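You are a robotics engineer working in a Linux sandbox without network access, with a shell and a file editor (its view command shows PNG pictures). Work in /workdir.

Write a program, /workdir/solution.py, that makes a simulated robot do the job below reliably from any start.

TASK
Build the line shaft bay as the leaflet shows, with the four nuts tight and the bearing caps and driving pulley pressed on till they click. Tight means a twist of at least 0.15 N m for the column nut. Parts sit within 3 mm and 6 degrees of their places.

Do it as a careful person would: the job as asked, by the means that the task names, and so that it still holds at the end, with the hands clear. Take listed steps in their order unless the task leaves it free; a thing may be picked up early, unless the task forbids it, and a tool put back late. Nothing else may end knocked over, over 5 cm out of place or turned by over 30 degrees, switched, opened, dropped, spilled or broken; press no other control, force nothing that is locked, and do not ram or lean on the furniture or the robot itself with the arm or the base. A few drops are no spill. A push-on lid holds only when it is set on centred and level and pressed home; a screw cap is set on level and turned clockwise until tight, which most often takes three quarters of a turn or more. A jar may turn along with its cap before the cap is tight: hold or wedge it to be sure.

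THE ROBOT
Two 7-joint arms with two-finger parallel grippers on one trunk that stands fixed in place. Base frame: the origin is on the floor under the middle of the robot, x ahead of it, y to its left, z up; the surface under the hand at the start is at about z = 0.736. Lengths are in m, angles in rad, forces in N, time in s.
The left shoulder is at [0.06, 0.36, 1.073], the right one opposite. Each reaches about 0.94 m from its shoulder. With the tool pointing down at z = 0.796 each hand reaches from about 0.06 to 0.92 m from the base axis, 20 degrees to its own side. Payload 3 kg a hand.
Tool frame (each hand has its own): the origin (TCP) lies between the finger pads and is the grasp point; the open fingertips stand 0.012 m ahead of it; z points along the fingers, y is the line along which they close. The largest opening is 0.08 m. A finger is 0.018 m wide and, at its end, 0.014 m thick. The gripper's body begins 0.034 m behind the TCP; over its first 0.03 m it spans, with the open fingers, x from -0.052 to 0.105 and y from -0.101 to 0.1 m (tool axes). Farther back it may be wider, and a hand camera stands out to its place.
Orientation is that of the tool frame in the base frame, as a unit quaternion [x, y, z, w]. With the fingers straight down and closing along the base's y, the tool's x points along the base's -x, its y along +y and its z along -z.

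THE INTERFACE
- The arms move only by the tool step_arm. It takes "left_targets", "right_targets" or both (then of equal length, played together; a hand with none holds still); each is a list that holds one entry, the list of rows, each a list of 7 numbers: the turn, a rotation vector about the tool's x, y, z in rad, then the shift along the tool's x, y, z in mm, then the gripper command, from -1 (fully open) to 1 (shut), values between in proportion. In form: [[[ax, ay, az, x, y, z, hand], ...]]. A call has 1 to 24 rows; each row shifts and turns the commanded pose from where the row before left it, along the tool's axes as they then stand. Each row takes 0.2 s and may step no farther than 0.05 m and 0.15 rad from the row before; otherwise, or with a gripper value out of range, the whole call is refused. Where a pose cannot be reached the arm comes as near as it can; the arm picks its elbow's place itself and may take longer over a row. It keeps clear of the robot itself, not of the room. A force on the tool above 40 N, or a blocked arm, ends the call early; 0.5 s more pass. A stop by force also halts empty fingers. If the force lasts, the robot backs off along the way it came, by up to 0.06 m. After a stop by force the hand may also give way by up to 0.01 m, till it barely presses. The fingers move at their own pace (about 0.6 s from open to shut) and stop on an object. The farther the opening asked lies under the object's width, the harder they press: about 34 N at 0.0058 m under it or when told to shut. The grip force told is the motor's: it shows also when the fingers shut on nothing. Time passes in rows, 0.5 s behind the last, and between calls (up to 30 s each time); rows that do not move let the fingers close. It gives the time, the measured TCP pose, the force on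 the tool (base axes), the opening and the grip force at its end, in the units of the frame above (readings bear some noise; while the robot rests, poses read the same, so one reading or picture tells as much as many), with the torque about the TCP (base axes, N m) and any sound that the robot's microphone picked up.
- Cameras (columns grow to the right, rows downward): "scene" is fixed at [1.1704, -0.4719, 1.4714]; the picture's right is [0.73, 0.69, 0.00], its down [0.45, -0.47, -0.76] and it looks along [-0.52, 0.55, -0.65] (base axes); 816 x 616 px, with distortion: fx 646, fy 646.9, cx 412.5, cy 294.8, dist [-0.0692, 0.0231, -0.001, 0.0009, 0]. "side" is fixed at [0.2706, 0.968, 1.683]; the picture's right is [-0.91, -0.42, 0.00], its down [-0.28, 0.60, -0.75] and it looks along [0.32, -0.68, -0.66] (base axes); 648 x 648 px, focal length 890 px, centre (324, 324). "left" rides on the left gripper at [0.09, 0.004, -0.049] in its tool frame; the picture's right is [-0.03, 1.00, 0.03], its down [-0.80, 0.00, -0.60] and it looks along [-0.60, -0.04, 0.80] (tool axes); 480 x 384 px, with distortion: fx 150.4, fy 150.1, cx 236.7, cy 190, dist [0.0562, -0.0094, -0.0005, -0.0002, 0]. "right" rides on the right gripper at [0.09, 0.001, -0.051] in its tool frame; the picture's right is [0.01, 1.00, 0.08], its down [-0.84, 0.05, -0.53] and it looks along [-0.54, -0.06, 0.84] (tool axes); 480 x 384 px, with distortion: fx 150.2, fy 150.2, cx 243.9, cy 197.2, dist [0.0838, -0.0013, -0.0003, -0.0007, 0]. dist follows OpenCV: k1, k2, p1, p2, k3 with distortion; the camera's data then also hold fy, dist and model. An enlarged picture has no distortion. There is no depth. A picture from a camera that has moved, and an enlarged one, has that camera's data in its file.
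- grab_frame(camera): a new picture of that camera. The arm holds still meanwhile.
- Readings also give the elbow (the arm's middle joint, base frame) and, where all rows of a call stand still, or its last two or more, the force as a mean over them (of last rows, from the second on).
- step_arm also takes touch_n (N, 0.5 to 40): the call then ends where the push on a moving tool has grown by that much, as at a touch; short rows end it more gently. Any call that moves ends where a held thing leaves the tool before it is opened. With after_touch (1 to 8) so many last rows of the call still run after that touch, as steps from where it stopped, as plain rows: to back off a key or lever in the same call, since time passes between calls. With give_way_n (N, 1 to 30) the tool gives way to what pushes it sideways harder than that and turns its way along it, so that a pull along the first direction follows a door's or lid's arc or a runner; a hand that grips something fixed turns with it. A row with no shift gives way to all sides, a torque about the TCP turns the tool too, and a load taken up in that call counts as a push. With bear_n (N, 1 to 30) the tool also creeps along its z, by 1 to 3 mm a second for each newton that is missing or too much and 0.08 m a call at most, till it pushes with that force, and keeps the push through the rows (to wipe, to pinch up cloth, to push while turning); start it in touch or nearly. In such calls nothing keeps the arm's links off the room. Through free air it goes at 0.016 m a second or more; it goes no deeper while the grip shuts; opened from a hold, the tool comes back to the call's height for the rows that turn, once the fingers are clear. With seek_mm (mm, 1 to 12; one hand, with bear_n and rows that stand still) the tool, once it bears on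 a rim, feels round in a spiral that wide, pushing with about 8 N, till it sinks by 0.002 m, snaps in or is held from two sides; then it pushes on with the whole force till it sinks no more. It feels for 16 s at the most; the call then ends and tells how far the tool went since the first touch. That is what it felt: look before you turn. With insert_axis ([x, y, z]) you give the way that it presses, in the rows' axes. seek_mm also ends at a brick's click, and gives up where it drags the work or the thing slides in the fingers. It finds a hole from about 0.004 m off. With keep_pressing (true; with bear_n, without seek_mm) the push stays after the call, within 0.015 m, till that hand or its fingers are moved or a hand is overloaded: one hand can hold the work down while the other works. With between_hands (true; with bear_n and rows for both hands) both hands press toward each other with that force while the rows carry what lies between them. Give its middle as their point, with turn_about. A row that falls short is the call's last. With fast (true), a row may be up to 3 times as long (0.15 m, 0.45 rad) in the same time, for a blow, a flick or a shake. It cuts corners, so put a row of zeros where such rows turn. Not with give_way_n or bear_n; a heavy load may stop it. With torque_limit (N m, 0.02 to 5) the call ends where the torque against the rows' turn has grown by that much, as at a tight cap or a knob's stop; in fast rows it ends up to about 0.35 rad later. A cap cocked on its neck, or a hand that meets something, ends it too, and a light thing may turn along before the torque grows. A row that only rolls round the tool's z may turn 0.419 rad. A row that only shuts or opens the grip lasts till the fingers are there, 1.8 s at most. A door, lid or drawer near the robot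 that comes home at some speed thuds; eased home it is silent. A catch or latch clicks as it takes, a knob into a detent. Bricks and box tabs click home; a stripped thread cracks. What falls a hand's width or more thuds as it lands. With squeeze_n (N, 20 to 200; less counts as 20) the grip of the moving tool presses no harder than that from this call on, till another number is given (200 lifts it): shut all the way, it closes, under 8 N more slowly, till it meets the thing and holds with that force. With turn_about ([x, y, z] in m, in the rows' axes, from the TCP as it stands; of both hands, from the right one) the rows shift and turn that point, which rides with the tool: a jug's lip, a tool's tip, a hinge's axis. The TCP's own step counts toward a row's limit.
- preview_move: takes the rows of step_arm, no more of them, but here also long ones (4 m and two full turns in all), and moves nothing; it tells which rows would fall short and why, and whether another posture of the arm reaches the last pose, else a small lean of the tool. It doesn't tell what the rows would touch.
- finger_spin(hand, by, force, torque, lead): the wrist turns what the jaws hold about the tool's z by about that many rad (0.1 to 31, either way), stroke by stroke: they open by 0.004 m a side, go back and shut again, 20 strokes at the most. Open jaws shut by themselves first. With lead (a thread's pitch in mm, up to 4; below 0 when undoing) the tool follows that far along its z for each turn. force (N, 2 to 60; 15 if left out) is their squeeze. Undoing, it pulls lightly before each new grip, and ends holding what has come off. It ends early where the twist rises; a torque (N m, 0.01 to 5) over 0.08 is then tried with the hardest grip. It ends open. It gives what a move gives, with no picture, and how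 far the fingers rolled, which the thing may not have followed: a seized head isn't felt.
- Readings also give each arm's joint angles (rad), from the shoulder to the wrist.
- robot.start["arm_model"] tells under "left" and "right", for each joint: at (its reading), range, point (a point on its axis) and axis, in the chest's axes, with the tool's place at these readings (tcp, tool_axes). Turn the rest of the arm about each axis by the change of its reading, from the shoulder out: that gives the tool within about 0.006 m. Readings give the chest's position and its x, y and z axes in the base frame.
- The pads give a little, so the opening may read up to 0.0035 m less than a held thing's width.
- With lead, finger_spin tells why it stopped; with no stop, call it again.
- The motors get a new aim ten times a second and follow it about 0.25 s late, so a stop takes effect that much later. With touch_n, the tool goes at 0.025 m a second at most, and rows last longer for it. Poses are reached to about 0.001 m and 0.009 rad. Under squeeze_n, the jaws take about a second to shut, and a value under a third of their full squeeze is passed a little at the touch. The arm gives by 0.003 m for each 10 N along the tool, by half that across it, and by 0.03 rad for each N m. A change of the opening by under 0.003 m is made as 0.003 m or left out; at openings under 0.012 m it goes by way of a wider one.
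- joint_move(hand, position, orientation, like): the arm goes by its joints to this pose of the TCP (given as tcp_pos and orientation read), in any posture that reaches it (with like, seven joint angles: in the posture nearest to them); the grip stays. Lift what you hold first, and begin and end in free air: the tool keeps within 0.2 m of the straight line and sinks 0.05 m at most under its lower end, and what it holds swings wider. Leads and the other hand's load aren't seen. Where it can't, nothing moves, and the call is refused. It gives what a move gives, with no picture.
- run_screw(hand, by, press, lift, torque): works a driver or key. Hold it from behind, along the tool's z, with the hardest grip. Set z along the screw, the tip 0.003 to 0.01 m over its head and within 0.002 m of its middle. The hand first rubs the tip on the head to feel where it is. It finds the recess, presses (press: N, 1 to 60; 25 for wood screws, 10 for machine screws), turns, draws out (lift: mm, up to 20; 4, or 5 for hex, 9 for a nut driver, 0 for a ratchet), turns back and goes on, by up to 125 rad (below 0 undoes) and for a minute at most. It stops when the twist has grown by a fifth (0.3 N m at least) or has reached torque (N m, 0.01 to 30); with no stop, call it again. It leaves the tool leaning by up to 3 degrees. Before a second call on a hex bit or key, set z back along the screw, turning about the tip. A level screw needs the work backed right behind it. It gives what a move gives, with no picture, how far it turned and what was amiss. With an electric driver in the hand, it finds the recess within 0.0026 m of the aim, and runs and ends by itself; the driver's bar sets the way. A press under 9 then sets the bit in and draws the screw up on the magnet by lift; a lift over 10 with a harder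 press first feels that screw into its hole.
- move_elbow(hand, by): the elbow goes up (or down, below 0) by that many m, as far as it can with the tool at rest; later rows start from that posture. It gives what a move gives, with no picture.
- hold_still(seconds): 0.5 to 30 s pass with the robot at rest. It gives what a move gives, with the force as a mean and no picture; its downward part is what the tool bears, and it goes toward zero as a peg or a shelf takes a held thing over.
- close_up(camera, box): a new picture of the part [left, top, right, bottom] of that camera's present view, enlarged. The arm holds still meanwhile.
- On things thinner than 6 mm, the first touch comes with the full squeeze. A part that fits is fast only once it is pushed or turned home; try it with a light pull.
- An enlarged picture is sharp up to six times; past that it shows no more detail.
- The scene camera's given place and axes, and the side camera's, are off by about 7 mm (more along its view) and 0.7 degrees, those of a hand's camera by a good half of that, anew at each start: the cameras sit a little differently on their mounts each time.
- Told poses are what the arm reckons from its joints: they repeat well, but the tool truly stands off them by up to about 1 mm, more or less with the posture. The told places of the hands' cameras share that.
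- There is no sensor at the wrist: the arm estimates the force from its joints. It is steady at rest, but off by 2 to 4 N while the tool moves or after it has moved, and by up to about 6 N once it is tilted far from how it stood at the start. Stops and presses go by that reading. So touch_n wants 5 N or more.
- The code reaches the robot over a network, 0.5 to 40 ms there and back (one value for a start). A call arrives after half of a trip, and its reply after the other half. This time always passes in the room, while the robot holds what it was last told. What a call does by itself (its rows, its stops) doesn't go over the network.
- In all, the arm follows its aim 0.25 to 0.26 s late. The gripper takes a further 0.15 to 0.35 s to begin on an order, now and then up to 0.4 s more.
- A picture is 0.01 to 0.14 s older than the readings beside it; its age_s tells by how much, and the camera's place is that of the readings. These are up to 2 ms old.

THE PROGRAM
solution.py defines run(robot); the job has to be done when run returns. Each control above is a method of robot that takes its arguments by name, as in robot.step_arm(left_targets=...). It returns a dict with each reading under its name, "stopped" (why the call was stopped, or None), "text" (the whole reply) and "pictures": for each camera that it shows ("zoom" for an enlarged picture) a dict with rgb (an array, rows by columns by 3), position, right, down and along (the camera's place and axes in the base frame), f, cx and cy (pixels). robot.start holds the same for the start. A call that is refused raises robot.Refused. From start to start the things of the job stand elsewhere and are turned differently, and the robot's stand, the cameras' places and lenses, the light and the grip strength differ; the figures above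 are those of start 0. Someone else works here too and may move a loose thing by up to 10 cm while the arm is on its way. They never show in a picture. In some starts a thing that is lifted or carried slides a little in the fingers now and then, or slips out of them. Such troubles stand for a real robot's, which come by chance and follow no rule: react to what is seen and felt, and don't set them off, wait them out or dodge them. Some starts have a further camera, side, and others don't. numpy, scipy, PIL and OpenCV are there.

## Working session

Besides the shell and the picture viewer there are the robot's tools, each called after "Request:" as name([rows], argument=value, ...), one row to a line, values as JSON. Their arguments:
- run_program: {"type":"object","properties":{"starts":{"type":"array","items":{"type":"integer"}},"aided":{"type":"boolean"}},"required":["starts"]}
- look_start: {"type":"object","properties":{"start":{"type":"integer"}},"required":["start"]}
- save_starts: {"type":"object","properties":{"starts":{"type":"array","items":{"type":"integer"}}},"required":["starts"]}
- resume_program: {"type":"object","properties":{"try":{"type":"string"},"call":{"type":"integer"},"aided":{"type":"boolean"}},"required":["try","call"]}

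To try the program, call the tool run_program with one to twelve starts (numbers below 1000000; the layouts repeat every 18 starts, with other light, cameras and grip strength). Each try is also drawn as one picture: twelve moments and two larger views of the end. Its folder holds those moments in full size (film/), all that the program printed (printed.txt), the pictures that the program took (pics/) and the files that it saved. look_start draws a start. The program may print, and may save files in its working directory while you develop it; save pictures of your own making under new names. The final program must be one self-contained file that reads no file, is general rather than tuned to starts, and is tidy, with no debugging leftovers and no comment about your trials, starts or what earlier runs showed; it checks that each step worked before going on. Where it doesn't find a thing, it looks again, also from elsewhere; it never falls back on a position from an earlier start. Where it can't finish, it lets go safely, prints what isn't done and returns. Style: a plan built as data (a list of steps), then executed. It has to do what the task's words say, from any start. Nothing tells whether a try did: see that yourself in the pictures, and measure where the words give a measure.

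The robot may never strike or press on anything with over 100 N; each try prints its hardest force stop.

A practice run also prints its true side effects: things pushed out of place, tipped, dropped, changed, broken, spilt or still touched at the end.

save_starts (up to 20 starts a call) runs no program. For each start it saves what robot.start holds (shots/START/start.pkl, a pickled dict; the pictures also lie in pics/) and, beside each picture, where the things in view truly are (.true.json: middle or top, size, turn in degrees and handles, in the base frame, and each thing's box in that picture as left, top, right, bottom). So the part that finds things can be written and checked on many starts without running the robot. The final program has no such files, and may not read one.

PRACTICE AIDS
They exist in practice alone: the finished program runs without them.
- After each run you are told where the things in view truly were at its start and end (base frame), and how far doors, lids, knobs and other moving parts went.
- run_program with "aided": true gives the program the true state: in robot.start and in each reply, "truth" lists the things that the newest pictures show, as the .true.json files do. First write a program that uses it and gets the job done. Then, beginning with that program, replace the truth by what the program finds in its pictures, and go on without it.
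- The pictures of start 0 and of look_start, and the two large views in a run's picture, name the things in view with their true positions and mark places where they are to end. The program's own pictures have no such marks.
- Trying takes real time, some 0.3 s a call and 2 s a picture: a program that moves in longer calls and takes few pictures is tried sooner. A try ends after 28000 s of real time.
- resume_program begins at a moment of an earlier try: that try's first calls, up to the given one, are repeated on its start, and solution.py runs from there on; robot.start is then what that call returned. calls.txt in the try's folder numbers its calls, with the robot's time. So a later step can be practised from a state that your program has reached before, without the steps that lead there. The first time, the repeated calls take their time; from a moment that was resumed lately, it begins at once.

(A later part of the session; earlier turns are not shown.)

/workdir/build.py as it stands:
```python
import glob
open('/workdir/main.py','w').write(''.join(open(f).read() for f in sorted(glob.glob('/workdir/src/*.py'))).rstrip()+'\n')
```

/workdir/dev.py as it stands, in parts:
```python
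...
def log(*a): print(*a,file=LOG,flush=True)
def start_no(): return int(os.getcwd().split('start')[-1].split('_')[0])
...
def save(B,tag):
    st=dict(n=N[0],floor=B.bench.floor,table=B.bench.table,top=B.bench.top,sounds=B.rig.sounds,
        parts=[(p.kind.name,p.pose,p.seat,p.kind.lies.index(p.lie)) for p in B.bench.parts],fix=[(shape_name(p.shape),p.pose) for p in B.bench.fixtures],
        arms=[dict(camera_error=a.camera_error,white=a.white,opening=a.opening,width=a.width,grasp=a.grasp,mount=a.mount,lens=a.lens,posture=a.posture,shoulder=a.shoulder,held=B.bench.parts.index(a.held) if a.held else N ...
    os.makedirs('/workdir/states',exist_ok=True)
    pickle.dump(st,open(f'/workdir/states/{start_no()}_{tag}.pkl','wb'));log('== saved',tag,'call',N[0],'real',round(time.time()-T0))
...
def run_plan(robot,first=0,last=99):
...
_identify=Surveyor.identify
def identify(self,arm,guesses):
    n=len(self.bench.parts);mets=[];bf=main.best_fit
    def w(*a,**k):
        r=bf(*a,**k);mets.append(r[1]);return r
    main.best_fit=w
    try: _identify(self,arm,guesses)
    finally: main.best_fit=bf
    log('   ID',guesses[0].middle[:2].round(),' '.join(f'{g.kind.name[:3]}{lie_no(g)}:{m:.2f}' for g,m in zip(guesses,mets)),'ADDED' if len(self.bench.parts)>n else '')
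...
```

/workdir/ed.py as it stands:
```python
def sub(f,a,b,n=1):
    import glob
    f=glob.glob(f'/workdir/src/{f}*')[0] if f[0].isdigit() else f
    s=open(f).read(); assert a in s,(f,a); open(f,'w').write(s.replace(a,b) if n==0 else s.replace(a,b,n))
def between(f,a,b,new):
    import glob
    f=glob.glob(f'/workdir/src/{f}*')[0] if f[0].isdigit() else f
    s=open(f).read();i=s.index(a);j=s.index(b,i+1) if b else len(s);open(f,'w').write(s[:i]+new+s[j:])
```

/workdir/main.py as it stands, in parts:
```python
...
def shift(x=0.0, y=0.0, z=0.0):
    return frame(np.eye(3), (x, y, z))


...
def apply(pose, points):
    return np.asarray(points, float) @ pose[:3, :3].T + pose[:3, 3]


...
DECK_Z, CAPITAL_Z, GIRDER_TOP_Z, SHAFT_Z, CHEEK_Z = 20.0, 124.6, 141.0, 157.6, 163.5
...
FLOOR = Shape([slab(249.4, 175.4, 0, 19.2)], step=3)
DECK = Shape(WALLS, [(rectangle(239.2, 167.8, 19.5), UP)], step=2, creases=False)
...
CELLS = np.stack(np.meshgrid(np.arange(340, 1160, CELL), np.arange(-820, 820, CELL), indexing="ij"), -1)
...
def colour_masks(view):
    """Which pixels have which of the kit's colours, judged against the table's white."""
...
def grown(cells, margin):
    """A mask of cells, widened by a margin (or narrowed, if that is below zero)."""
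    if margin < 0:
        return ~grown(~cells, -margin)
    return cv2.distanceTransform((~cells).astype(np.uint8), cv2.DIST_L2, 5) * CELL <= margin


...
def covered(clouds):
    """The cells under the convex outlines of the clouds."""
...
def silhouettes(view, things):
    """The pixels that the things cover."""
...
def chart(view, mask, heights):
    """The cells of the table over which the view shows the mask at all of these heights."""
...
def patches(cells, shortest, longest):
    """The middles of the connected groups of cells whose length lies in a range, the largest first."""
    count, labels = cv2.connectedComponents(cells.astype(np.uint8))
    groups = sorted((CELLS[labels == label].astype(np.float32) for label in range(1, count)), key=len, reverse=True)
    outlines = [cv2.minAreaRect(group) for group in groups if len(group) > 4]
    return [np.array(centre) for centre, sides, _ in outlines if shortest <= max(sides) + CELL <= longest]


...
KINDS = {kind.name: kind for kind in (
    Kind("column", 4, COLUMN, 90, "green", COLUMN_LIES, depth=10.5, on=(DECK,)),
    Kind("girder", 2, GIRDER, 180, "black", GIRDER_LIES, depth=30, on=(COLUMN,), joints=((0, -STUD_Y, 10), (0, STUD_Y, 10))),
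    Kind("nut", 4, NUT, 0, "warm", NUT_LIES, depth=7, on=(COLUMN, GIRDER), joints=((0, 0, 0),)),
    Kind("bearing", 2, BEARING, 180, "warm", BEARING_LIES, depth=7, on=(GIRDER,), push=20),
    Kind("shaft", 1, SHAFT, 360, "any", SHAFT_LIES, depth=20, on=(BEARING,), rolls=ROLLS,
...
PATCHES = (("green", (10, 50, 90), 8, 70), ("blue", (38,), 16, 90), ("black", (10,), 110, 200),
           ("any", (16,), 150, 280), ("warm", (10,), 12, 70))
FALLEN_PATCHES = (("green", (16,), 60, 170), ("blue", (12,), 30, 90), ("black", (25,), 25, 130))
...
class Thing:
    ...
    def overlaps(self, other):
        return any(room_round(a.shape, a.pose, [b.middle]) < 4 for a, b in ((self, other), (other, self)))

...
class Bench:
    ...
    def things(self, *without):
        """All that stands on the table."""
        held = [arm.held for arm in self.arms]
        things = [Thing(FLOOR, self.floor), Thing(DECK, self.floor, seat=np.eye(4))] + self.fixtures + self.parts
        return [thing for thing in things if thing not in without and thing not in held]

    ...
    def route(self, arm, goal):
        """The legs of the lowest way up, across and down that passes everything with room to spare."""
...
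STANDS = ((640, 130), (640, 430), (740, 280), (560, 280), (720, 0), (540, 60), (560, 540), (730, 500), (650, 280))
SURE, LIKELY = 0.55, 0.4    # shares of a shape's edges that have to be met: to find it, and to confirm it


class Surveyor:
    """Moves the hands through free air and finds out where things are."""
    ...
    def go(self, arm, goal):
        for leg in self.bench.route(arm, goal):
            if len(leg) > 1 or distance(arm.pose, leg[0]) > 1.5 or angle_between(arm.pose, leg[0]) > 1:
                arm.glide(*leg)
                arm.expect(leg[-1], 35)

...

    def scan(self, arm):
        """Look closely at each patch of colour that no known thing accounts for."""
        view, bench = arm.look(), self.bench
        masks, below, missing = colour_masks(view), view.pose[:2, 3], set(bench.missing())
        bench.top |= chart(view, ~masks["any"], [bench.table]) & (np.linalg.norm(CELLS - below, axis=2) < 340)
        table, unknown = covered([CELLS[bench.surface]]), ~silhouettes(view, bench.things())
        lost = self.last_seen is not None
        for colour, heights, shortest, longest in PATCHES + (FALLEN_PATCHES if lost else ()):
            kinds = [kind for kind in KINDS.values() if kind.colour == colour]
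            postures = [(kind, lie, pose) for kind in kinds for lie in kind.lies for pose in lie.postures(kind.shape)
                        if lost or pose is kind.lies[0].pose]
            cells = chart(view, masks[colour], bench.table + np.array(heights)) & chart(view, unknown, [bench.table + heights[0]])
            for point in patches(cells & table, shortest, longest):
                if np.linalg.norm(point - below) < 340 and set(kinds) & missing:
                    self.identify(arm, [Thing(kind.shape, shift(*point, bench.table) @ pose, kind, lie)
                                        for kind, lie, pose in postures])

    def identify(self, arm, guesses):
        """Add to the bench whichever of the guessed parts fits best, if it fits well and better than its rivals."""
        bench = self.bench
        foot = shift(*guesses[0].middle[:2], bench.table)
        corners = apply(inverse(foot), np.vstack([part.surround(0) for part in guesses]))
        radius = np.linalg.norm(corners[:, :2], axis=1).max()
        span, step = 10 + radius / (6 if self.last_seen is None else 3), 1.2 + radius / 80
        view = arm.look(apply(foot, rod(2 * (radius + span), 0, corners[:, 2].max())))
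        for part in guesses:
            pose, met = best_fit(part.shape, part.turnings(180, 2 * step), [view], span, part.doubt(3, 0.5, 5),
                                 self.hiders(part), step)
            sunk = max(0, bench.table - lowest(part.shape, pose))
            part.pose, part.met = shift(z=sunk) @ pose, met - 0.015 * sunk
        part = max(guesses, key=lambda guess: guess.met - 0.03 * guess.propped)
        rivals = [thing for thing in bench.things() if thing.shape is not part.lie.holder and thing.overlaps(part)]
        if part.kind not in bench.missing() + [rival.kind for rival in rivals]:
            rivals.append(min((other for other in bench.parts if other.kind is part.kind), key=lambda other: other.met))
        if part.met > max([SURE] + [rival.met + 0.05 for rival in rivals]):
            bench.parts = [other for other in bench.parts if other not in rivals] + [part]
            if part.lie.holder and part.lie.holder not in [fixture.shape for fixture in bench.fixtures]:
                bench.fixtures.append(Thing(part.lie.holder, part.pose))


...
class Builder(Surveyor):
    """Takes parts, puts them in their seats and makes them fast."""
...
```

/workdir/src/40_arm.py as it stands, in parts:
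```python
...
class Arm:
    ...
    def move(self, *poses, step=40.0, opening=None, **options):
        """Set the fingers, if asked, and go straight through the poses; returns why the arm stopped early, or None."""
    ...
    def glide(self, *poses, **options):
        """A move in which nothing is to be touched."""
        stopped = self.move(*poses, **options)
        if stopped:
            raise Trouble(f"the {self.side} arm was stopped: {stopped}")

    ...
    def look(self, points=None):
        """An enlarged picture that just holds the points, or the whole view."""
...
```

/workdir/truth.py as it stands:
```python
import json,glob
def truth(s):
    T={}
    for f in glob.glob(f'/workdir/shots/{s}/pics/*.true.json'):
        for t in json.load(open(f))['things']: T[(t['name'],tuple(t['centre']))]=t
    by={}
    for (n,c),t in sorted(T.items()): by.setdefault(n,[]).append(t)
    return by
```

View /workdir/v/a.png

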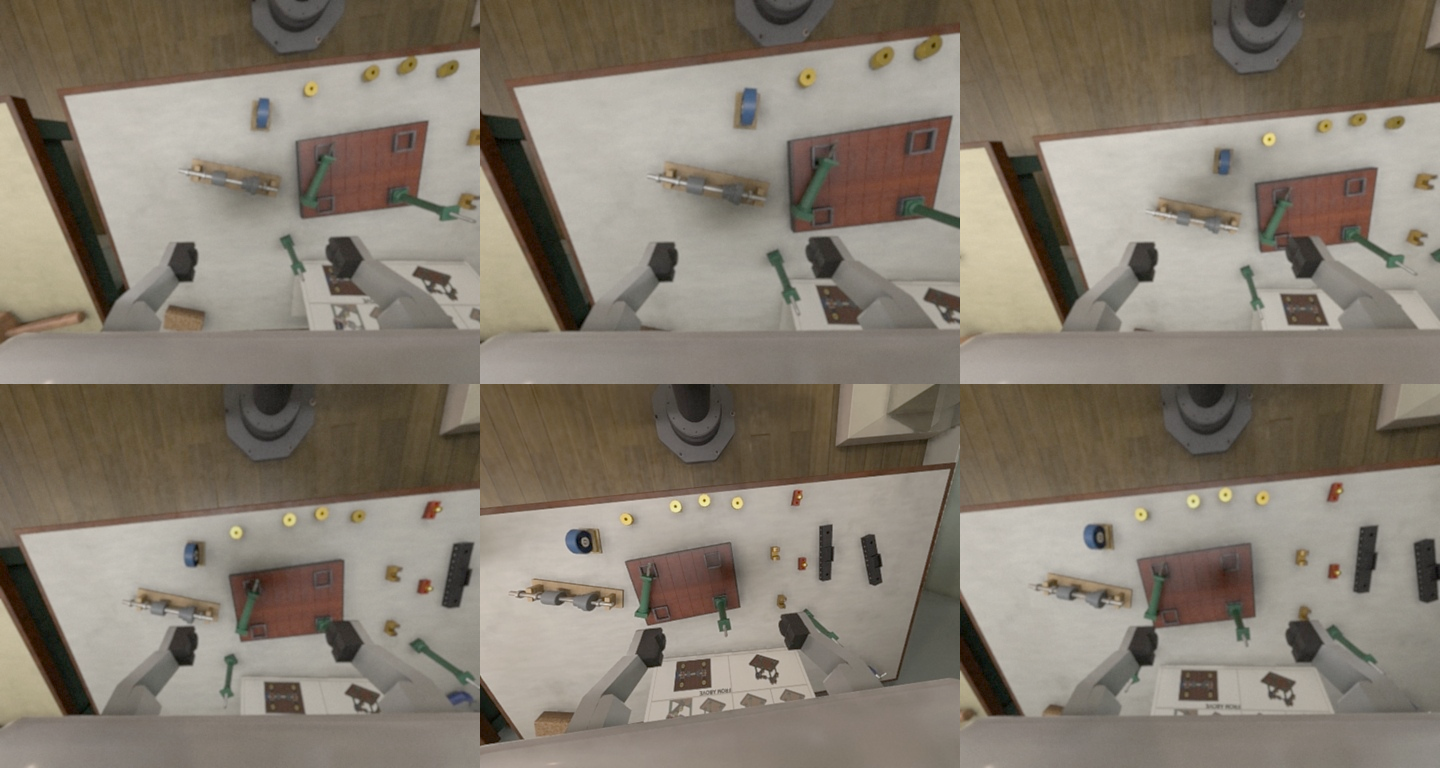

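```bash
cd /workdir && cat > e_.py <<'E'
from ed import *
between('60','    def scan(self, arm):','    def identify(','''    def scan(self, arm):
        """Look over the table, and then over the bay floor if a part that was lost is still missing."""
        view, bench = arm.look(), self.bench
        near = np.linalg.norm(CELLS - view.pose[:2, 3], axis=2) < SIGHT
        bench.top |= chart(view, ~colour_masks(view)["any"], [bench.table]) & near
        self.examine(view, covered([CELLS[bench.surface]]), bench.things(), [bench.table])
        if self.last_seen is not None:
            region = grown(covered([apply(bench.floor, FLOOR.corners)]), 70)
            self.examine(view, region, bench.fixtures + bench.parts, [bench.table, bench.table + DECK_Z])

    def examine(self, view, region, known, grounds):
        """Look closely at each patch of colour that no known thing accounts for; parts may rest at the heights of grounds."""
        masks, unknown, missing = colour_masks(view), ~silhouettes(view, known), set(self.bench.missing())
        lost = self.last_seen is not None
        for colour, heights, shortest, longest in PATCHES + (FALLEN_PATCHES if lost else ()):
            kinds, heights = [kind for kind in KINDS.values() if kind.colour == colour], np.add(heights, np.mean(grounds))
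            postures = [(kind, lie, pose) for kind in kinds for lie in kind.lies for pose in lie.postures(kind.shape)
                        if lost or pose is kind.lies[0].pose]
            cells = chart(view, masks[colour], heights) & chart(view, unknown, heights[:1])
            for point in patches(cells & region, shortest, longest):
                if np.linalg.norm(point - view.pose[:2, 3]) < SIGHT and set(kinds) & missing:
                    self.identify(view.arm, [Thing(kind.shape, shift(*point, ground) @ pose, kind, lie)
                                             for kind, lie, pose in postures for ground in grounds])

''')
sub('60','''SURE, LIKELY = 0.55, 0.4    # shares of a shape's edges that have to be met: to find it, and to confirm it
''','''SURE, LIKELY = 0.55, 0.4    # shares of a shape's edges that have to be met: to find it, and to confirm it
SIGHT = 340.0               # how far from under a camera things are looked for
''')
sub('60','''if thing.shape is not part.lie.holder and thing.overlaps(part)]''','''if thing.shape not in (part.lie.holder, DECK) and thing.overlaps(part)]''')
E
python3 e_.py && python3 build.py; cat dev.py; cat sol_dev.py; grep -n "saved" runs/042_start78/log.txt; sed -n 170,180p runs/042_start78/calls.txt | cut -c1-200
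```

```text
"""Development hooks: logging, overlay pictures, truth in place of the survey."""
import sys,os,pickle,time,inspect
sys.path.insert(0,'/workdir')
import main
from main import *
from truth import truth
np.set_printoptions(precision=2,suppress=True,linewidth=200)
LOG=open('log.txt','w');N=[0,0];T0=time.time()
def log(*a): print(*a,file=LOG,flush=True)
def start_no(): return int(os.getcwd().split('start')[-1].split('_')[0])
def p6(T): return np.r_[T[:3,3],Rotation.from_matrix(T[:3,:3]).as_rotvec(degrees=True)]
def who(n=2):
    out=[];f=sys._getframe(n)
    while f and len(out)<3:
        nm=f.f_code.co_name
        if nm[0]!='<' and nm not in('best_fit','fit','move','glide','settle','w','bear_down','close_in','attempt','execute','run_plan','run','_run_code','_run_module_code','run_path','main'): out.append(nm)
        f=f.f_back
    return '<'.join(out)
_call=Rig.call
def call(self,control,**kw):
    r=_call(self,control,**kw);N[0]+=1
    sd=kw.get('hand') or kw.get('camera') or ('left' if 'left_targets' in kw else 'right' if 'right_targets' in kw else getattr(self,'last','right'))
    self.last=sd
    if control=='close_up':
        import json
        os.makedirs('raw',exist_ok=True);pc=r['pictures']['zoom'];cv2.imwrite(f'raw/{N[0]}.jpg',pc['rgb'][...,::-1],[1,96])
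        json.dump({k:np.asarray(v).tolist() for k,v in pc.items() if k!='rgb'},open(f'raw/{N[0]}.json','w'))
    if control not in('close_up','grab_frame'):
        a=self.arms[sd=='right'];e=0
        ex={k:v for k,v in kw.items() if 'targets' not in k and k not in('seconds','insert_axis')}
        lines=[l for l in r['text'].splitlines() if not l.startswith(('left_','right_','t:','chest')) and 'joints allow' not in l and 'stops so far' not in l]
        if 'left_targets' in kw and 'right_targets' in kw: lines.append(f"R p{self.arms[1].pose[:3,3].round(1)} F{self.arms[1].force.round(1)} g{self.arms[1].gap:.1f}")
        if who().startswith('go'): lines.insert(0,'J'+str(np.round(a.reading('joint angles'),1)))
        log(f"#{N[0]} t{r['t']:.0f} {control[:4]} {sd[0]} {who()} {ex or ''} p{a.pose[:3,3].round(1)} F{a.force.round(1)} M{a.twist:.2f} g{a.gap:.1f}/{a.reading('gripper_force'):.0f}", ' | '.join(lines)[:300])
    return r
Rig.call=call
_adjust=main.adjust
def shape_name(sh): return next((k for k,v in vars(main).items() if v is sh),'PAD')
LAST=[None,0]
def adjust_(sights,spread,reaches,*more):
    x,met,l=_adjust(sights,spread,reaches,*more)
    key=(N[0],who().split('<')[0],sights[-1].shape if sights else None)
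    if key==LAST[0] and key[1] in('sight_seat','locate','sight') and met<LAST[1]: return x,met,l
    LAST[:]=key,met
    if not DRAW[0] or (who().startswith('identify') and met<.45): return x,met,l
    N[1]+=1;os.makedirs('ov',exist_ok=True);ims=[]
    ims={}
    for s in sights:
        v=s.view;cam,pose=s.place(x)
        if id(v) not in ims: ims[id(v)]=(255*(np.clip(v.rgb,0,255)/255)**.8).astype(np.uint8)
        _,px,_,_=v.edges(s.shape,v.pose@inverse(cam)@pose,s.others,s.of_hand)
        for q in px.round().astype(int): ims[id(v)][q[1],q[0]]=(0,255,0) if s.shape is not COLUMN else (255,0,255)
    cv2.imwrite(f'ov/{N[1]:03d}.jpg',np.hstack(list(ims.values())[-4:])[...,::-1],[1,92])
    log(f"   fit{N[1]} @{N[0]} {who()} {shape_name(sights[-1].shape)} met {met:.2f} len {l:.0f} x {x}")
    return x,met,l
DRAW=[True]
main.adjust=adjust_
def save(B,tag):
    st=dict(n=N[0],floor=B.bench.floor,table=B.bench.table,top=B.bench.top,sounds=B.rig.sounds,
        parts=[(p.kind.name,p.pose,p.seat,p.kind.lies.index(p.lie)) for p in B.bench.parts],fix=[(shape_name(p.shape),p.pose) for p in B.bench.fixtures],
        arms=[dict(camera_error=a.camera_error,white=a.white,opening=a.opening,width=a.width,grasp=a.grasp,mount=a.mount,lens=a.lens,posture=a.posture,shoulder=a.shoulder,held=B.bench.parts.index(a.held) if a.held else None) for a in B.arms])
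    os.makedirs('/workdir/states',exist_ok=True)
    pickle.dump(st,open(f'/workdir/states/{start_no()}_{tag}.pkl','wb'));log('== saved',tag,'call',N[0],'real',round(time.time()-T0))
def restore(robot,tag):
    st=pickle.load(open(f'/workdir/states/{start_no()}_{tag}.pkl','rb'));N[0]=st['n']
    s0=pickle.load(open('/workdir/shots/0/start.pkl','rb'))
    class R:
        start={**s0,**robot.start,'pictures':s0['pictures']}
        def __getattr__(s,k): return getattr(robot,k)
    B=Builder(R());b=B.bench;b.floor,b.table,b.top,B.rig.sounds=st['floor'],st['table'],st['top'],st['sounds']
    b.parts=[Thing(KINDS[k].shape,p,KINDS[k],KINDS[k].lies[sum(l)],s) for k,p,s,*l in st['parts']];b.fixtures=[Thing(getattr(main,k),p) for k,p in st['fix']]
    for a,d in zip(B.arms,st['arms']):
        vars(a).update(d);a.held=None if d['held'] is None else b.parts[d['held']]
    return B
def run_plan(robot,first=0,last=99):
    import traceback
    B=restore(robot,str(first)) if first else Builder(robot)
    def pr(*a): log('!!',*a);print(N[0],*a)
    main.print=pr
    try:
        for k,step in list(enumerate(PLAN))[first:last]:
            if k: save(B,str(k))
            log('=====',k,step[0])
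            if execute(B,[step]): pr('FAILED',k);break
        attempt('clear',B.withdraw,B.let_go)
    except Exception: pr(traceback.format_exc())
    print('calls',N[0],'real',round(time.time()-T0));log('END')
    return B
def lie_no(p): return p.kind.lies.index(p.lie) if p.lie in p.kind.lies else -1
_identify=Surveyor.identify
def identify(self,arm,guesses):
    n=len(self.bench.parts);mets=[];bf=main.best_fit
    def w(*a,**k):
        r=bf(*a,**k);mets.append(r[1]);return r
    main.best_fit=w
    try: _identify(self,arm,guesses)
    finally: main.best_fit=bf
    log('   ID',guesses[0].middle[:2].round(),' '.join(f'{g.kind.name[:3]}{lie_no(g)}:{m:.2f}' for g,m in zip(guesses,mets)),'ADDED' if len(self.bench.parts)>n else '')
Surveyor.identify=identify
_take=Builder.reach
def take(self,way,*a):
    p=way.part;f=lambda T:f'{T[:3,3].round()} yaw{hand_yaw(T):.0f} tilt{tilt_of(T@DOWN):.0f} roll{way.arm.roll(T):.0f} bend{way.arm.bends(T).round()} slack{way.arm.slack(T):.0f}'
    log('  TAKE',p.kind.name,lie_no(p),way.arm.side,f'w{way.grip.width} cost{way.cost:.0f}{" DRAG"*way.dragged}',f(way.start@way.grip.pose),'->',f(way.goal@way.grip.pose))
    _take(self,way,*a)
Builder.reach=take
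def topple(B,p,rng,axes=np.eye(4),tip=68,holds=None):
    b=B.bench;K=p.kind;old=p.lie
    p.lie=fallen(K.shape,axes,tip,holds)
    spots=b.all_spots(p,p.lie.tipped);rng.shuffle(spots)
    w=next(w for i in range(0,len(spots),5) if (w:=b.transfer(p,p.pose,p.lie,spots[i:i+5],B.arms)))
    B.relay(w);return b.parts[-1]
import sys
sys.path.insert(0,'/workdir')
from dev import *
def run(robot): run_plan(robot)
155:== saved 1 call 122 real 159
157:== saved 2 call 122 real 161
197:== saved 3 call 155 real 199
170 197.0 s hold_still
171 197.0 s close_up
172 197.1 s close_up
173 198.2 s step_arm
174 200.2 s step_arm
175 201.1 s step_arm
176 203.0 s step_arm
177 204.5 s step_arm
178 205.5 s hold_still
179 205.5 s close_up
180 206.7 s step_arm
```

```bash
cd /workdir && cat src/40_arm.py; cat slips.py; cat ok.sh
```

```text
# ---------------------------------------------------------------- the arms

OPEN, SHUT = 80.0, 0.0
UPPER_ARM, FOREARM, WRIST_OFFSET, WRIST_RADIUS, HAND_LENGTH = 326.6, 392.8, 88.0, 50.0, 207.0


class Arm:
    """One arm with its gripper and its camera."""

    def __init__(self, rig, side):
        self.rig, self.side = rig, side
        self.sign = 1 if side == "left" else -1
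        start = rig.robot.start
        self.shoulder = 1000 * (np.array(start["chest position"]) + start["arm_model"][side]["point"][0])
        self.posture = self.reading("joint angles")
        self.lens = start["pictures"][side]
        self.mount = inverse(self.pose) @ camera_pose(self.lens)
        self.camera_error = np.zeros(6)
        self.white = np.ones(3, np.float32)
        self.opening = OPEN
        self.settled, self.busy = True, False
        self.held, self.width, self.span = None, 0.0, 0.0
        self.grasp = None       # the held part's pose in the tool frame
        self.errand = ()        # where it can be put back and where it is to go

    # readings

    def reading(self, name):
        return self.rig.readings[f"{self.side}_{name}"]

    @property
    def pose(self):
        return frame(Rotation.from_quat(self.reading("orientation")).as_matrix(), 1000 * np.array(self.reading("tcp_pos")))

    @property
    def gap(self):
        return 1000 * self.reading("finger_gap")

    @property
    def force(self):
        return np.array(self.reading("contact_force"))

    @property
    def twist(self):
        return self.reading("moment")[2]

    @property
    def grips_part(self):
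        return abs(self.gap - self.width + 1) < 3

    @property
    def contorted(self):
        """Whether the upper arm has rolled far, which takes the shoulder towards its stop."""
        return abs(self.reading("joint angles")[2]) > 1

    # reach, for one pose or a stack of them

    def to_wrist(self, pose):
        """The line from the shoulder to the wrist."""
        along = pose[..., :3, 2]
        flange = pose[..., :3, 3] - HAND_LENGTH * along - self.shoulder
        across = flange - along * (flange * along).sum(-1, keepdims=True)
        return flange - WRIST_OFFSET * across / np.linalg.norm(across, axis=-1, keepdims=True)

    def wrist_axis(self, pose):
        """Points along the wrist's hinge, whose housing stands out to the arm's inner side."""
        line = self.to_wrist(pose)
        inward = self.sign * np.cross(pose[:3, 2], line)
        return self.shoulder + line + np.outer((0, 40, 80), inward / np.linalg.norm(inward))

    def slack(self, pose):
        """How much farther the arm could stretch."""
        return UPPER_ARM + FOREARM - np.linalg.norm(self.to_wrist(pose), axis=-1)

    def outward(self, point):
        return bearing_of(point - self.shoulder)

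    def roll(self, pose):
        """The last joint's angle, about; it runs from -209 to 119 degrees."""
        return wrap(self.sign * (hand_yaw(pose) - bearing_of(self.to_wrist(pose))) + 45) - 45

    def bends(self, pose):
        """How far the tool is bent down from the line of the forearm, and how far aside."""
        x, y, z = np.moveaxis(self.to_wrist(pose), -1, 0)
        u, v, w = np.moveaxis(pose[..., :3, 2], -1, 0)
        flat, length = np.hypot(x, y), np.sqrt(x * x + y * y + z * z)
        elbow = np.arccos(np.clip((length ** 2 + FOREARM ** 2 - UPPER_ARM ** 2) / (2 * length * FOREARM), -1, 1))
        forearm = np.arctan2(-z, flat) + elbow + np.radians(12)
        down, aside = -w * np.cos(forearm) - (u * x + v * y) / flat * np.sin(forearm), (v * x - u * y) / flat
        return np.degrees(np.arcsin(np.clip([down, abs(aside)], -1, 1)))

    def reaches(self, pose, slack=6):
        (down, aside), roll = self.bends(pose), self.roll(pose)
        return ((self.slack(pose) >= slack) & (down > -12) & (aside - 200 < roll) & (roll < 108 - aside)
                & (self.sign * pose[..., 1, 3] > -260) & (pose[..., 2, 2] < -0.24))

    def drawn_in(self, pose, slack=4):
        """The pose, brought towards the shoulder as far as is needed to reach it."""
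        for _ in range(6):
            lack = slack - self.slack(pose)
            if lack < 0.05:
                break
            pose = turn(z=self.outward(pose[:3, 3])) @ shift(-lack) @ turn(z=-self.outward(pose[:3, 3])) @ pose
        return pose

    # moves

    def rows(self, poses, step):
        """Rows that lead from where the tool is through the poses; None gives a row that stands still."""
        rows, here, grip = [], self.pose, 1 - self.opening / 40
        for pose in poses:
            if pose is None:
                rows.append([0, 0, 0, 0, 0, 0, grip])
                continue
            only_rolls = np.allclose(here[:, 2:], pose[:, 2:], atol=1e-7)
            count = int(np.ceil(max(distance(here, pose) / step, angle_between(here, pose) / (23 if only_rolls else 8), 0.01)))
            stops = [blend(here, pose, k / count) for k in range(count + 1)]
            for a, b in zip(stops, stops[1:]):
                rows.append([*np.radians(turn_between(a, b)), *apply(inverse(a), b[:3, 3]), grip])
            here = pose
        return [[round(float(value), 6) for value in row] for row in rows]

    def move(self, *poses, step=40.0, opening=None, **options):
        """Set the fingers, if asked, and go straight through the poses; returns why the arm stopped early, or None."""
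        if opening is not None:
            self.opening, poses = float(np.clip(opening, SHUT, OPEN)), (None, *poses)
        rows = self.rows(poses, step)
        self.settled = False
        for first in range(0, len(rows), 24):
            stopped = self.rig.call("step_arm", **{f"{self.side}_targets": [rows[first:first + 24]]}, **options)["stopped"]
            if self.held and not self.grips_part:
                raise Trouble(f"the {self.held.kind.name} slipped out of the fingers")
            if stopped:
                break
        return stopped

    def glide(self, *poses, **options):
        """A move in which nothing is to be touched."""
        stopped = self.move(*poses, **options)
        if stopped:
            raise Trouble(f"the {self.side} arm was stopped: {stopped}")

    def bear_down(self, force, **options):
        """Press straight down with a force, however the hand leans."""
        self.move(None, None, None, bear_n=force, insert_axis=[float(value) for value in -self.pose[2, :3]], **options)

    def sweep(self, start, goal, via=()):
        """Poses from start to goal, by way of some points, that turn the wrist the way round that its range allows."""
        yaw = hand_yaw(start)
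        swing = (self.sign * (self.roll(goal) - self.roll(start))
                 + wrap(bearing_of(self.to_wrist(goal)) - bearing_of(self.to_wrist(start))))
        first, last = turn(z=-yaw) @ start, turn(z=-yaw - swing) @ goal
        corners = np.vstack([start[:3, 3], *via, goal[:3, 3]])
        run = np.r_[0, np.linalg.norm(np.diff(corners, axis=0), axis=1).cumsum()]
        count = int(max(run[-1] / 36, (abs(swing) + angle_between(first, last)) / 7.5)) + 2
        return [self.drawn_in(frame((turn(z=yaw + swing * share) @ blend(first, last, share))[:3, :3],
                                    [np.interp(share * run[-1], run, values) for values in corners.T]))
                for share in np.linspace(0, 1, count)]

    def expect(self, pose, within):
        if distance(self.pose, pose) > within or angle_between(self.pose, pose) > within:
            raise Trouble(f"the {self.side} arm fell short of its aim")

    def arrive(self, pose):
        """Go to a pose nearby and take out most of what the joints' friction leaves over."""
        self.glide(pose, step=15)
        for _ in range(2):
            if np.linalg.norm((self.pose - pose)[:3, 3] * (1, 1, 0.5)) > 0.8:
                self.glide(blend(self.pose, pose, 0.7))
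        self.expect(pose, 3.5)

    def straighten(self):
        """Bring the arm back to its usual posture, if there is a way."""
        with contextlib.suppress(Trouble):
            self.rig.call("joint_move", hand=self.side, position=list(self.reading("tcp_pos")),
                          orientation=list(self.reading("orientation")), like=list(self.posture))

    def settle(self):
        if not self.settled:
            self.rig.call("hold_still", seconds=0.5)
            self.settled = True

    # pictures

    def camera_at(self, pose):
        return pose @ self.mount @ nudge(self.camera_error)

    def raw_pixels(self, points, pose):
        lens = self.lens
        local = apply(inverse(self.camera_at(pose)), points)
        local[:, 2] = np.maximum(local[:, 2], 0.4 * np.linalg.norm(local[:, :2], axis=1))
        matrix = np.array([[lens["f"], 0, lens["cx"]], [0, lens.get("fy", lens["f"]), lens["cy"]], [0, 0, 1]], float)
        bend = np.array(lens.get("dist", np.zeros(5)), float)
        return cv2.projectPoints(local[:, None], np.zeros(3), np.zeros(3), matrix, bend)[0][:, 0]

    def look(self, points=None):
        """An enlarged picture that just holds the points, or the whole view."""
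        self.settle()
        size = np.array(self.lens["rgb"].shape[1::-1])
        low, high = np.zeros(2), size
        if points is not None:
            pixels = np.clip(self.raw_pixels(points, self.pose), 0, size)
            half = size / 2 * np.clip((1.1 * np.ptp(pixels, axis=0) / size).max(), 1 / 6, 1)
            centre = np.clip((pixels.min(0) + pixels.max(0)) / 2, half, size - half)
            low, high = centre - half, centre + half
        reply = self.rig.call("close_up", camera=self.side, box=[int(round(value)) for value in (*low, *high)])
        return View(reply["pictures"]["zoom"], self)


class Rig:
    """The robot, its latest readings and the sounds heard so far."""

    def __init__(self, robot):
        self.robot, self.readings, self.sounds = robot, dict(robot.start), []
        self.arms = [Arm(self, "left"), Arm(self, "right")]

    def call(self, control, **arguments):
        try:
            reply = getattr(self.robot, control)(**arguments)
        except self.robot.Refused as refusal:
            raise Trouble(f"{control} was refused: {refusal}") from refusal
        self.readings.update(reply)
        if reply.get("heard"):
            self.sounds.append(str(reply["heard"]))
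        return reply

    def close_in(self, step):
        """Shift the left hand by a short step and, at the same time, the right one against it."""
        targets = {}
        for arm in self.arms:
            arm.settled = False
            targets[f"{arm.side}_targets"] = [arm.rows([shift(*arm.sign * step) @ arm.pose], 40)]
        self.call("step_arm", **targets)

    def pinch(self, axis):
        """The force with which the hands press towards each other along an axis."""
        return sum(-arm.sign * arm.force for arm in self.arms) @ axis / 2

    @property
    def clicked(self):
        return any("snap" in sound or "click" in sound for sound in self.sounds)


import glob,re,sys,collections
import numpy as np
N=collections.Counter();S=collections.Counter();D=collections.Counter()
for d in sorted(sum((glob.glob(f'runs/{r}_*') for r in sys.argv[1:]),[])):
    out=[];k=None;t0=None
    for l in open(d+'/log.txt'):
        if 'TAKE' in l: w=l.split();k=w[1][:3]+w[4];N[k]+=1;t0=None
        if l[0]=='#':
            t=int(l.split()[1][1:]);p=np.array(re.search(r' p\[(.*?)\]',l).group(1).split(),float)
            if 'grasp<' in l and t0 is None: t0,p0=t,p
        if 'slipped' in l and l[0]=='!': S[k]+=1;out.append(f'{k}:{t-t0}s/{np.linalg.norm((p-p0)[:2]):.0f}/{(p-p0)[2]:.0f}')
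    if out: print(d[5:],*out,end=' | ')
print();print({k:f'{S[k]}/{N[k]}' for k in N})
for d in runs/$1_*; do echo -n "${d##*start}:$(grep -c 'heard: snap' $d/log.txt)/$(grep -c thud $d/log.txt)/$(grep -c FAILED $d/log.txt) "; done; echo
```

```bash
cd /workdir && cat sol_topple.py && python3 slips.py 032 034 035 041 042 && cat > solution.py <<'E'
import sys
sys.path.insert(0,'/workdir')
from dev import *
def run(robot): run_plan(robot,3,4)
E
```

```text
import sys
sys.path.insert(0,'/workdir')
from dev import *
import traceback
def run(robot):
    B=Builder(robot);B.survey();save(B,'1');b=B.bench
    rng=np.random.default_rng(start_no())
    for name,axes,tip,holds in (('bearing',turn(),68,grips(32,2,LENGTHWISE,SLANTS)),('cap',turn(),64,grips(33,2,LENGTHWISE,SLANTS,x=-3)),
          ('nut',turn(),72,grips(24,5,AROUND,SLANTS,x=-3)),('column',turn(),35,grips(24,91.5,SQUARE,SLANTS)),('column',turn(),35,grips(24,91.5,SQUARE,SLANTS)),
          ('pulley',turn(),45,grips(52,19,LENGTHWISE,SLANTS)),('bearing',turn(z=90),74,grips(16,6,LENGTHWISE,SLANTS,x=-8))):
        log('=====',name)
        try:
            p=min(b.loose(KINDS[name]),key=lambda p:p.pose[0,3])
            p=topple(B,p,rng,axes,tip,holds);out=[lie_no(p)]
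            while p.fallen and len(out)<6:
                w=b.right(p)
                if not w: out.append('NONE');break
                B.take(w);B.relay(w);p=b.parts[-1];out.append(lie_no(p))
            print(N[0],name,out)
        except (Trouble,StopIteration) as e:
            print(N[0],name,repr(e))
            try: B.let_go()
            except Trouble: break
            for k in b.missing(): k.count-=1
    B.withdraw()
032_start10 girw24:6s/337/42 | 032_start17 nutw24:4s/1/172 nutw24:3s/1/153 | 032_start18 nutw24:2s/1/25 colw6:4s/1/81 | 032_start34 capw33:6s/310/221 | 034_start37 nutw24:4s/1/145 pulw52:4s/0/174 | 034_start38 girw24:3s/2/118 nutw24:4s/0/205 | 034_start48 girw24:3s/0/138 | 035_start44 colw6:2s/0/25 capw33:3s/1/176 | 035_start45 girw24:1s/1/25 | 035_start46 nutw24:4s/1/204 capw33:3s/1/166 | 035_start52 colw24:1s/0/24 pulw52:23s/71/80 | 035_start58 girw24:5s/143/116 beaw32:4s/0/98 | 035_start66 nutw24:5s/161/26 girw24:5s/1/207 nutw24:4s/1/204 capw33:1s/1/25 | 041_start61 colw24:4s/0/81 colw24:4s/1/82 girw24:7s/246/42 beaw32:5s/137/199 | 041_start64 colw24:1s/0/25 | 041_start70 colw24:5s/120/81 colw24:5s/147/42 | 041_start72 colw6:4s/0/81 | 042_start78 colw24:3s/1/81 | 042_start81 beaw32:5s/133/41 | 042_start84 colw24:1s/1/26 pulw52:22s/156/27 pulw52:9s/86/222 | 
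{'colw24': '8/195', 'colw6': '3/47', 'girw24': '7/161', 'nutw24': '8/234', 'beaw32': '3/119', 'shaw10': '0/49', 'capw33': '4/105', 'pulw52': '4/98', 'colw16': '0/2', 'capw24': '0/1', 'capw16': '0/17', 'beaw16': '0/9', 'colw12.130691734313984': '0/1', 'colw28': '0/1', 'pulw52.50152302025708': '0/1'}
```

Request:
resume_program(try="042_start78", call=155)

```text
start 78: the program ran to its end; ended at 256 s after 62 calls; force stops 0; side effects: none; picture: runs/043_start78/film.png
truly, at the start (base frame, m): bay floor middle [0.751, -0.05, 0.759], turned -85.0 degrees; bay column middle [0.83, 0.154, 0.811], turned -123.0 degrees; bay column middle [0.881, 0.275, 0.811], turned -138.0 degrees; bay column middle [0.913, -0.196, 0.811], turned -66.0 degrees; bay column middle [0.831, -0.217, 0.811], turned -70.0 degrees; bay girder middle [0.703, 0.312, 0.756], turned -85.0 degrees; shaft bearing middle [0.69, 0.176, 0.759], turned -89.0 degrees; bay girder middle [0.735, 0.447, 0.756], turned -69.0 degrees; shaft bearing middle [0.825, 0.197, 0.759], turned -94.0 degrees; line shaft middle [0.746, -0.325, 0.777], turned 165.0 degrees; column nut middle [0.558, 0.013, 0.752], turned -113.0 degrees; column nut middle [0.567, 0.086, 0.752], turned -84.0 degrees; column nut middle [0.566, -0.05, 0.752], turned -54.0 degrees; column nut middle [0.584, -0.159, 0.752], turned -92.0 degrees; bearing cap middle [0.725, 0.251, 0.756], turned -88.0 degrees; bearing cap middle [0.564, 0.227, 0.756], turned -99.0 degrees
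truly, at the end (base frame, m): bay floor middle [0.751, -0.05, 0.759], turned -85.0 degrees; bay column middle [0.799, 0.03, 0.831], turned -85.0 degrees; bay column middle [0.881, 0.275, 0.811], turned -138.0 degrees; bay column middle [0.813, -0.12, 0.831], turned -85.0 degrees; bay column middle [0.782, -0.221, 0.761], turned -39.0 degrees; bay girder middle [0.703, 0.312, 0.756], turned -85.0 degrees; shaft bearing middle [0.69, 0.176, 0.759], turned -89.0 degrees; bay girder middle [0.735, 0.447, 0.756], turned -69.0 degrees; shaft bearing middle [0.825, 0.197, 0.759], turned -94.0 degrees; line shaft middle [0.744, -0.326, 0.777], turned -14.0 degrees; column nut middle [0.558, 0.013, 0.752], turned -113.0 degrees; column nut middle [0.567, 0.086, 0.752], turned -84.0 degrees; column nut middle [0.566, -0.05, 0.752], turned -54.0 degrees; column nut middle [0.584, -0.159, 0.752], turned -92.0 degrees; bearing cap middle [0.725, 0.251, 0.756], turned -88.0 degrees; bearing cap middle [0.564, 0.227, 0.756], turned -99.0 degrees
173 far right column: the column slipped out of the fingers
calls 217 real 150
```

```bash
cd /workdir && cat > sol_drop.py <<'E'
import sys
sys.path.insert(0,'/workdir')
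from dev import *
CH={'column':0.7};LASTSTEP=8;MAXD=3
def run(robot):
    rng=np.random.default_rng(start_no());go=Surveyor.go;st=dict(n=0,fresh=False);gr=Builder.grasp
    def grasp(self,way,*a):
        gr(self,way,*a);st['fresh']=not way.part.fallen
    def go_(self,arm,goal):
        if arm.held and st['fresh']:
            st['fresh']=False
            if st['n']<MAXD and rng.random()<CH.get(arm.held.kind.name,0):
                st['n']+=1;legs=self.bench.route(arm,goal);path=legs[0]+legs[1]
                k=1 if rng.random()<.4 else rng.integers(1,len(path)+1)
                arm.glide(*path[:k]);log('  DROP',arm.held.kind.name,arm.pose[:3,3].round())
                arm.move(opening=arm.gap+10)
        go(self,arm,goal)
    Surveyor.go=go_;Builder.grasp=grasp
    main.ATTEMPTS=6
    fp=Surveyor.find_parts
    def find_parts(self):
        try: fp(self)
        except Trouble as e:
            if 'not to be seen' in str(e): raise RuntimeError(str(e))
            raise
    Surveyor.find_parts=find_parts
    B=run_plan(robot,0,LASTSTEP);save(B,'end')
E
sed -i 's/except Exception: pr(traceback.format_exc())/except RuntimeError as e: pr("FAILED",e)\n    except Exception: pr(traceback.format_exc())/' dev.py; cp sol_drop.py solution.py; grep -n "ID\|TAKE\|!!" runs/043_start78/log.txt | cut -c1-200
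```

```text
3:  TAKE column 0 right w24 cost13 [ 832. -219.  850.] yaw20 tilt10 roll-10 bend[45.  2.] slack56 -> [ 813. -121.  870.] yaw5 tilt10 roll13 bend[47.  2.] slack51
22:!! far right column: the column slipped out of the fingers
39:   ID [ 842. -225.] col0:0.23 col1:0.64 col1:0.44 col1:0.69 col1:0.69 col1:0.69 ADDED
40:  TAKE column 0 right w24 cost40 [ 913. -197.  852.] yaw24 tilt30 roll-14 bend[28.  7.] slack23 -> [ 813. -121.  871.] yaw5 tilt30 roll14 bend[15.  7.] slack103
```

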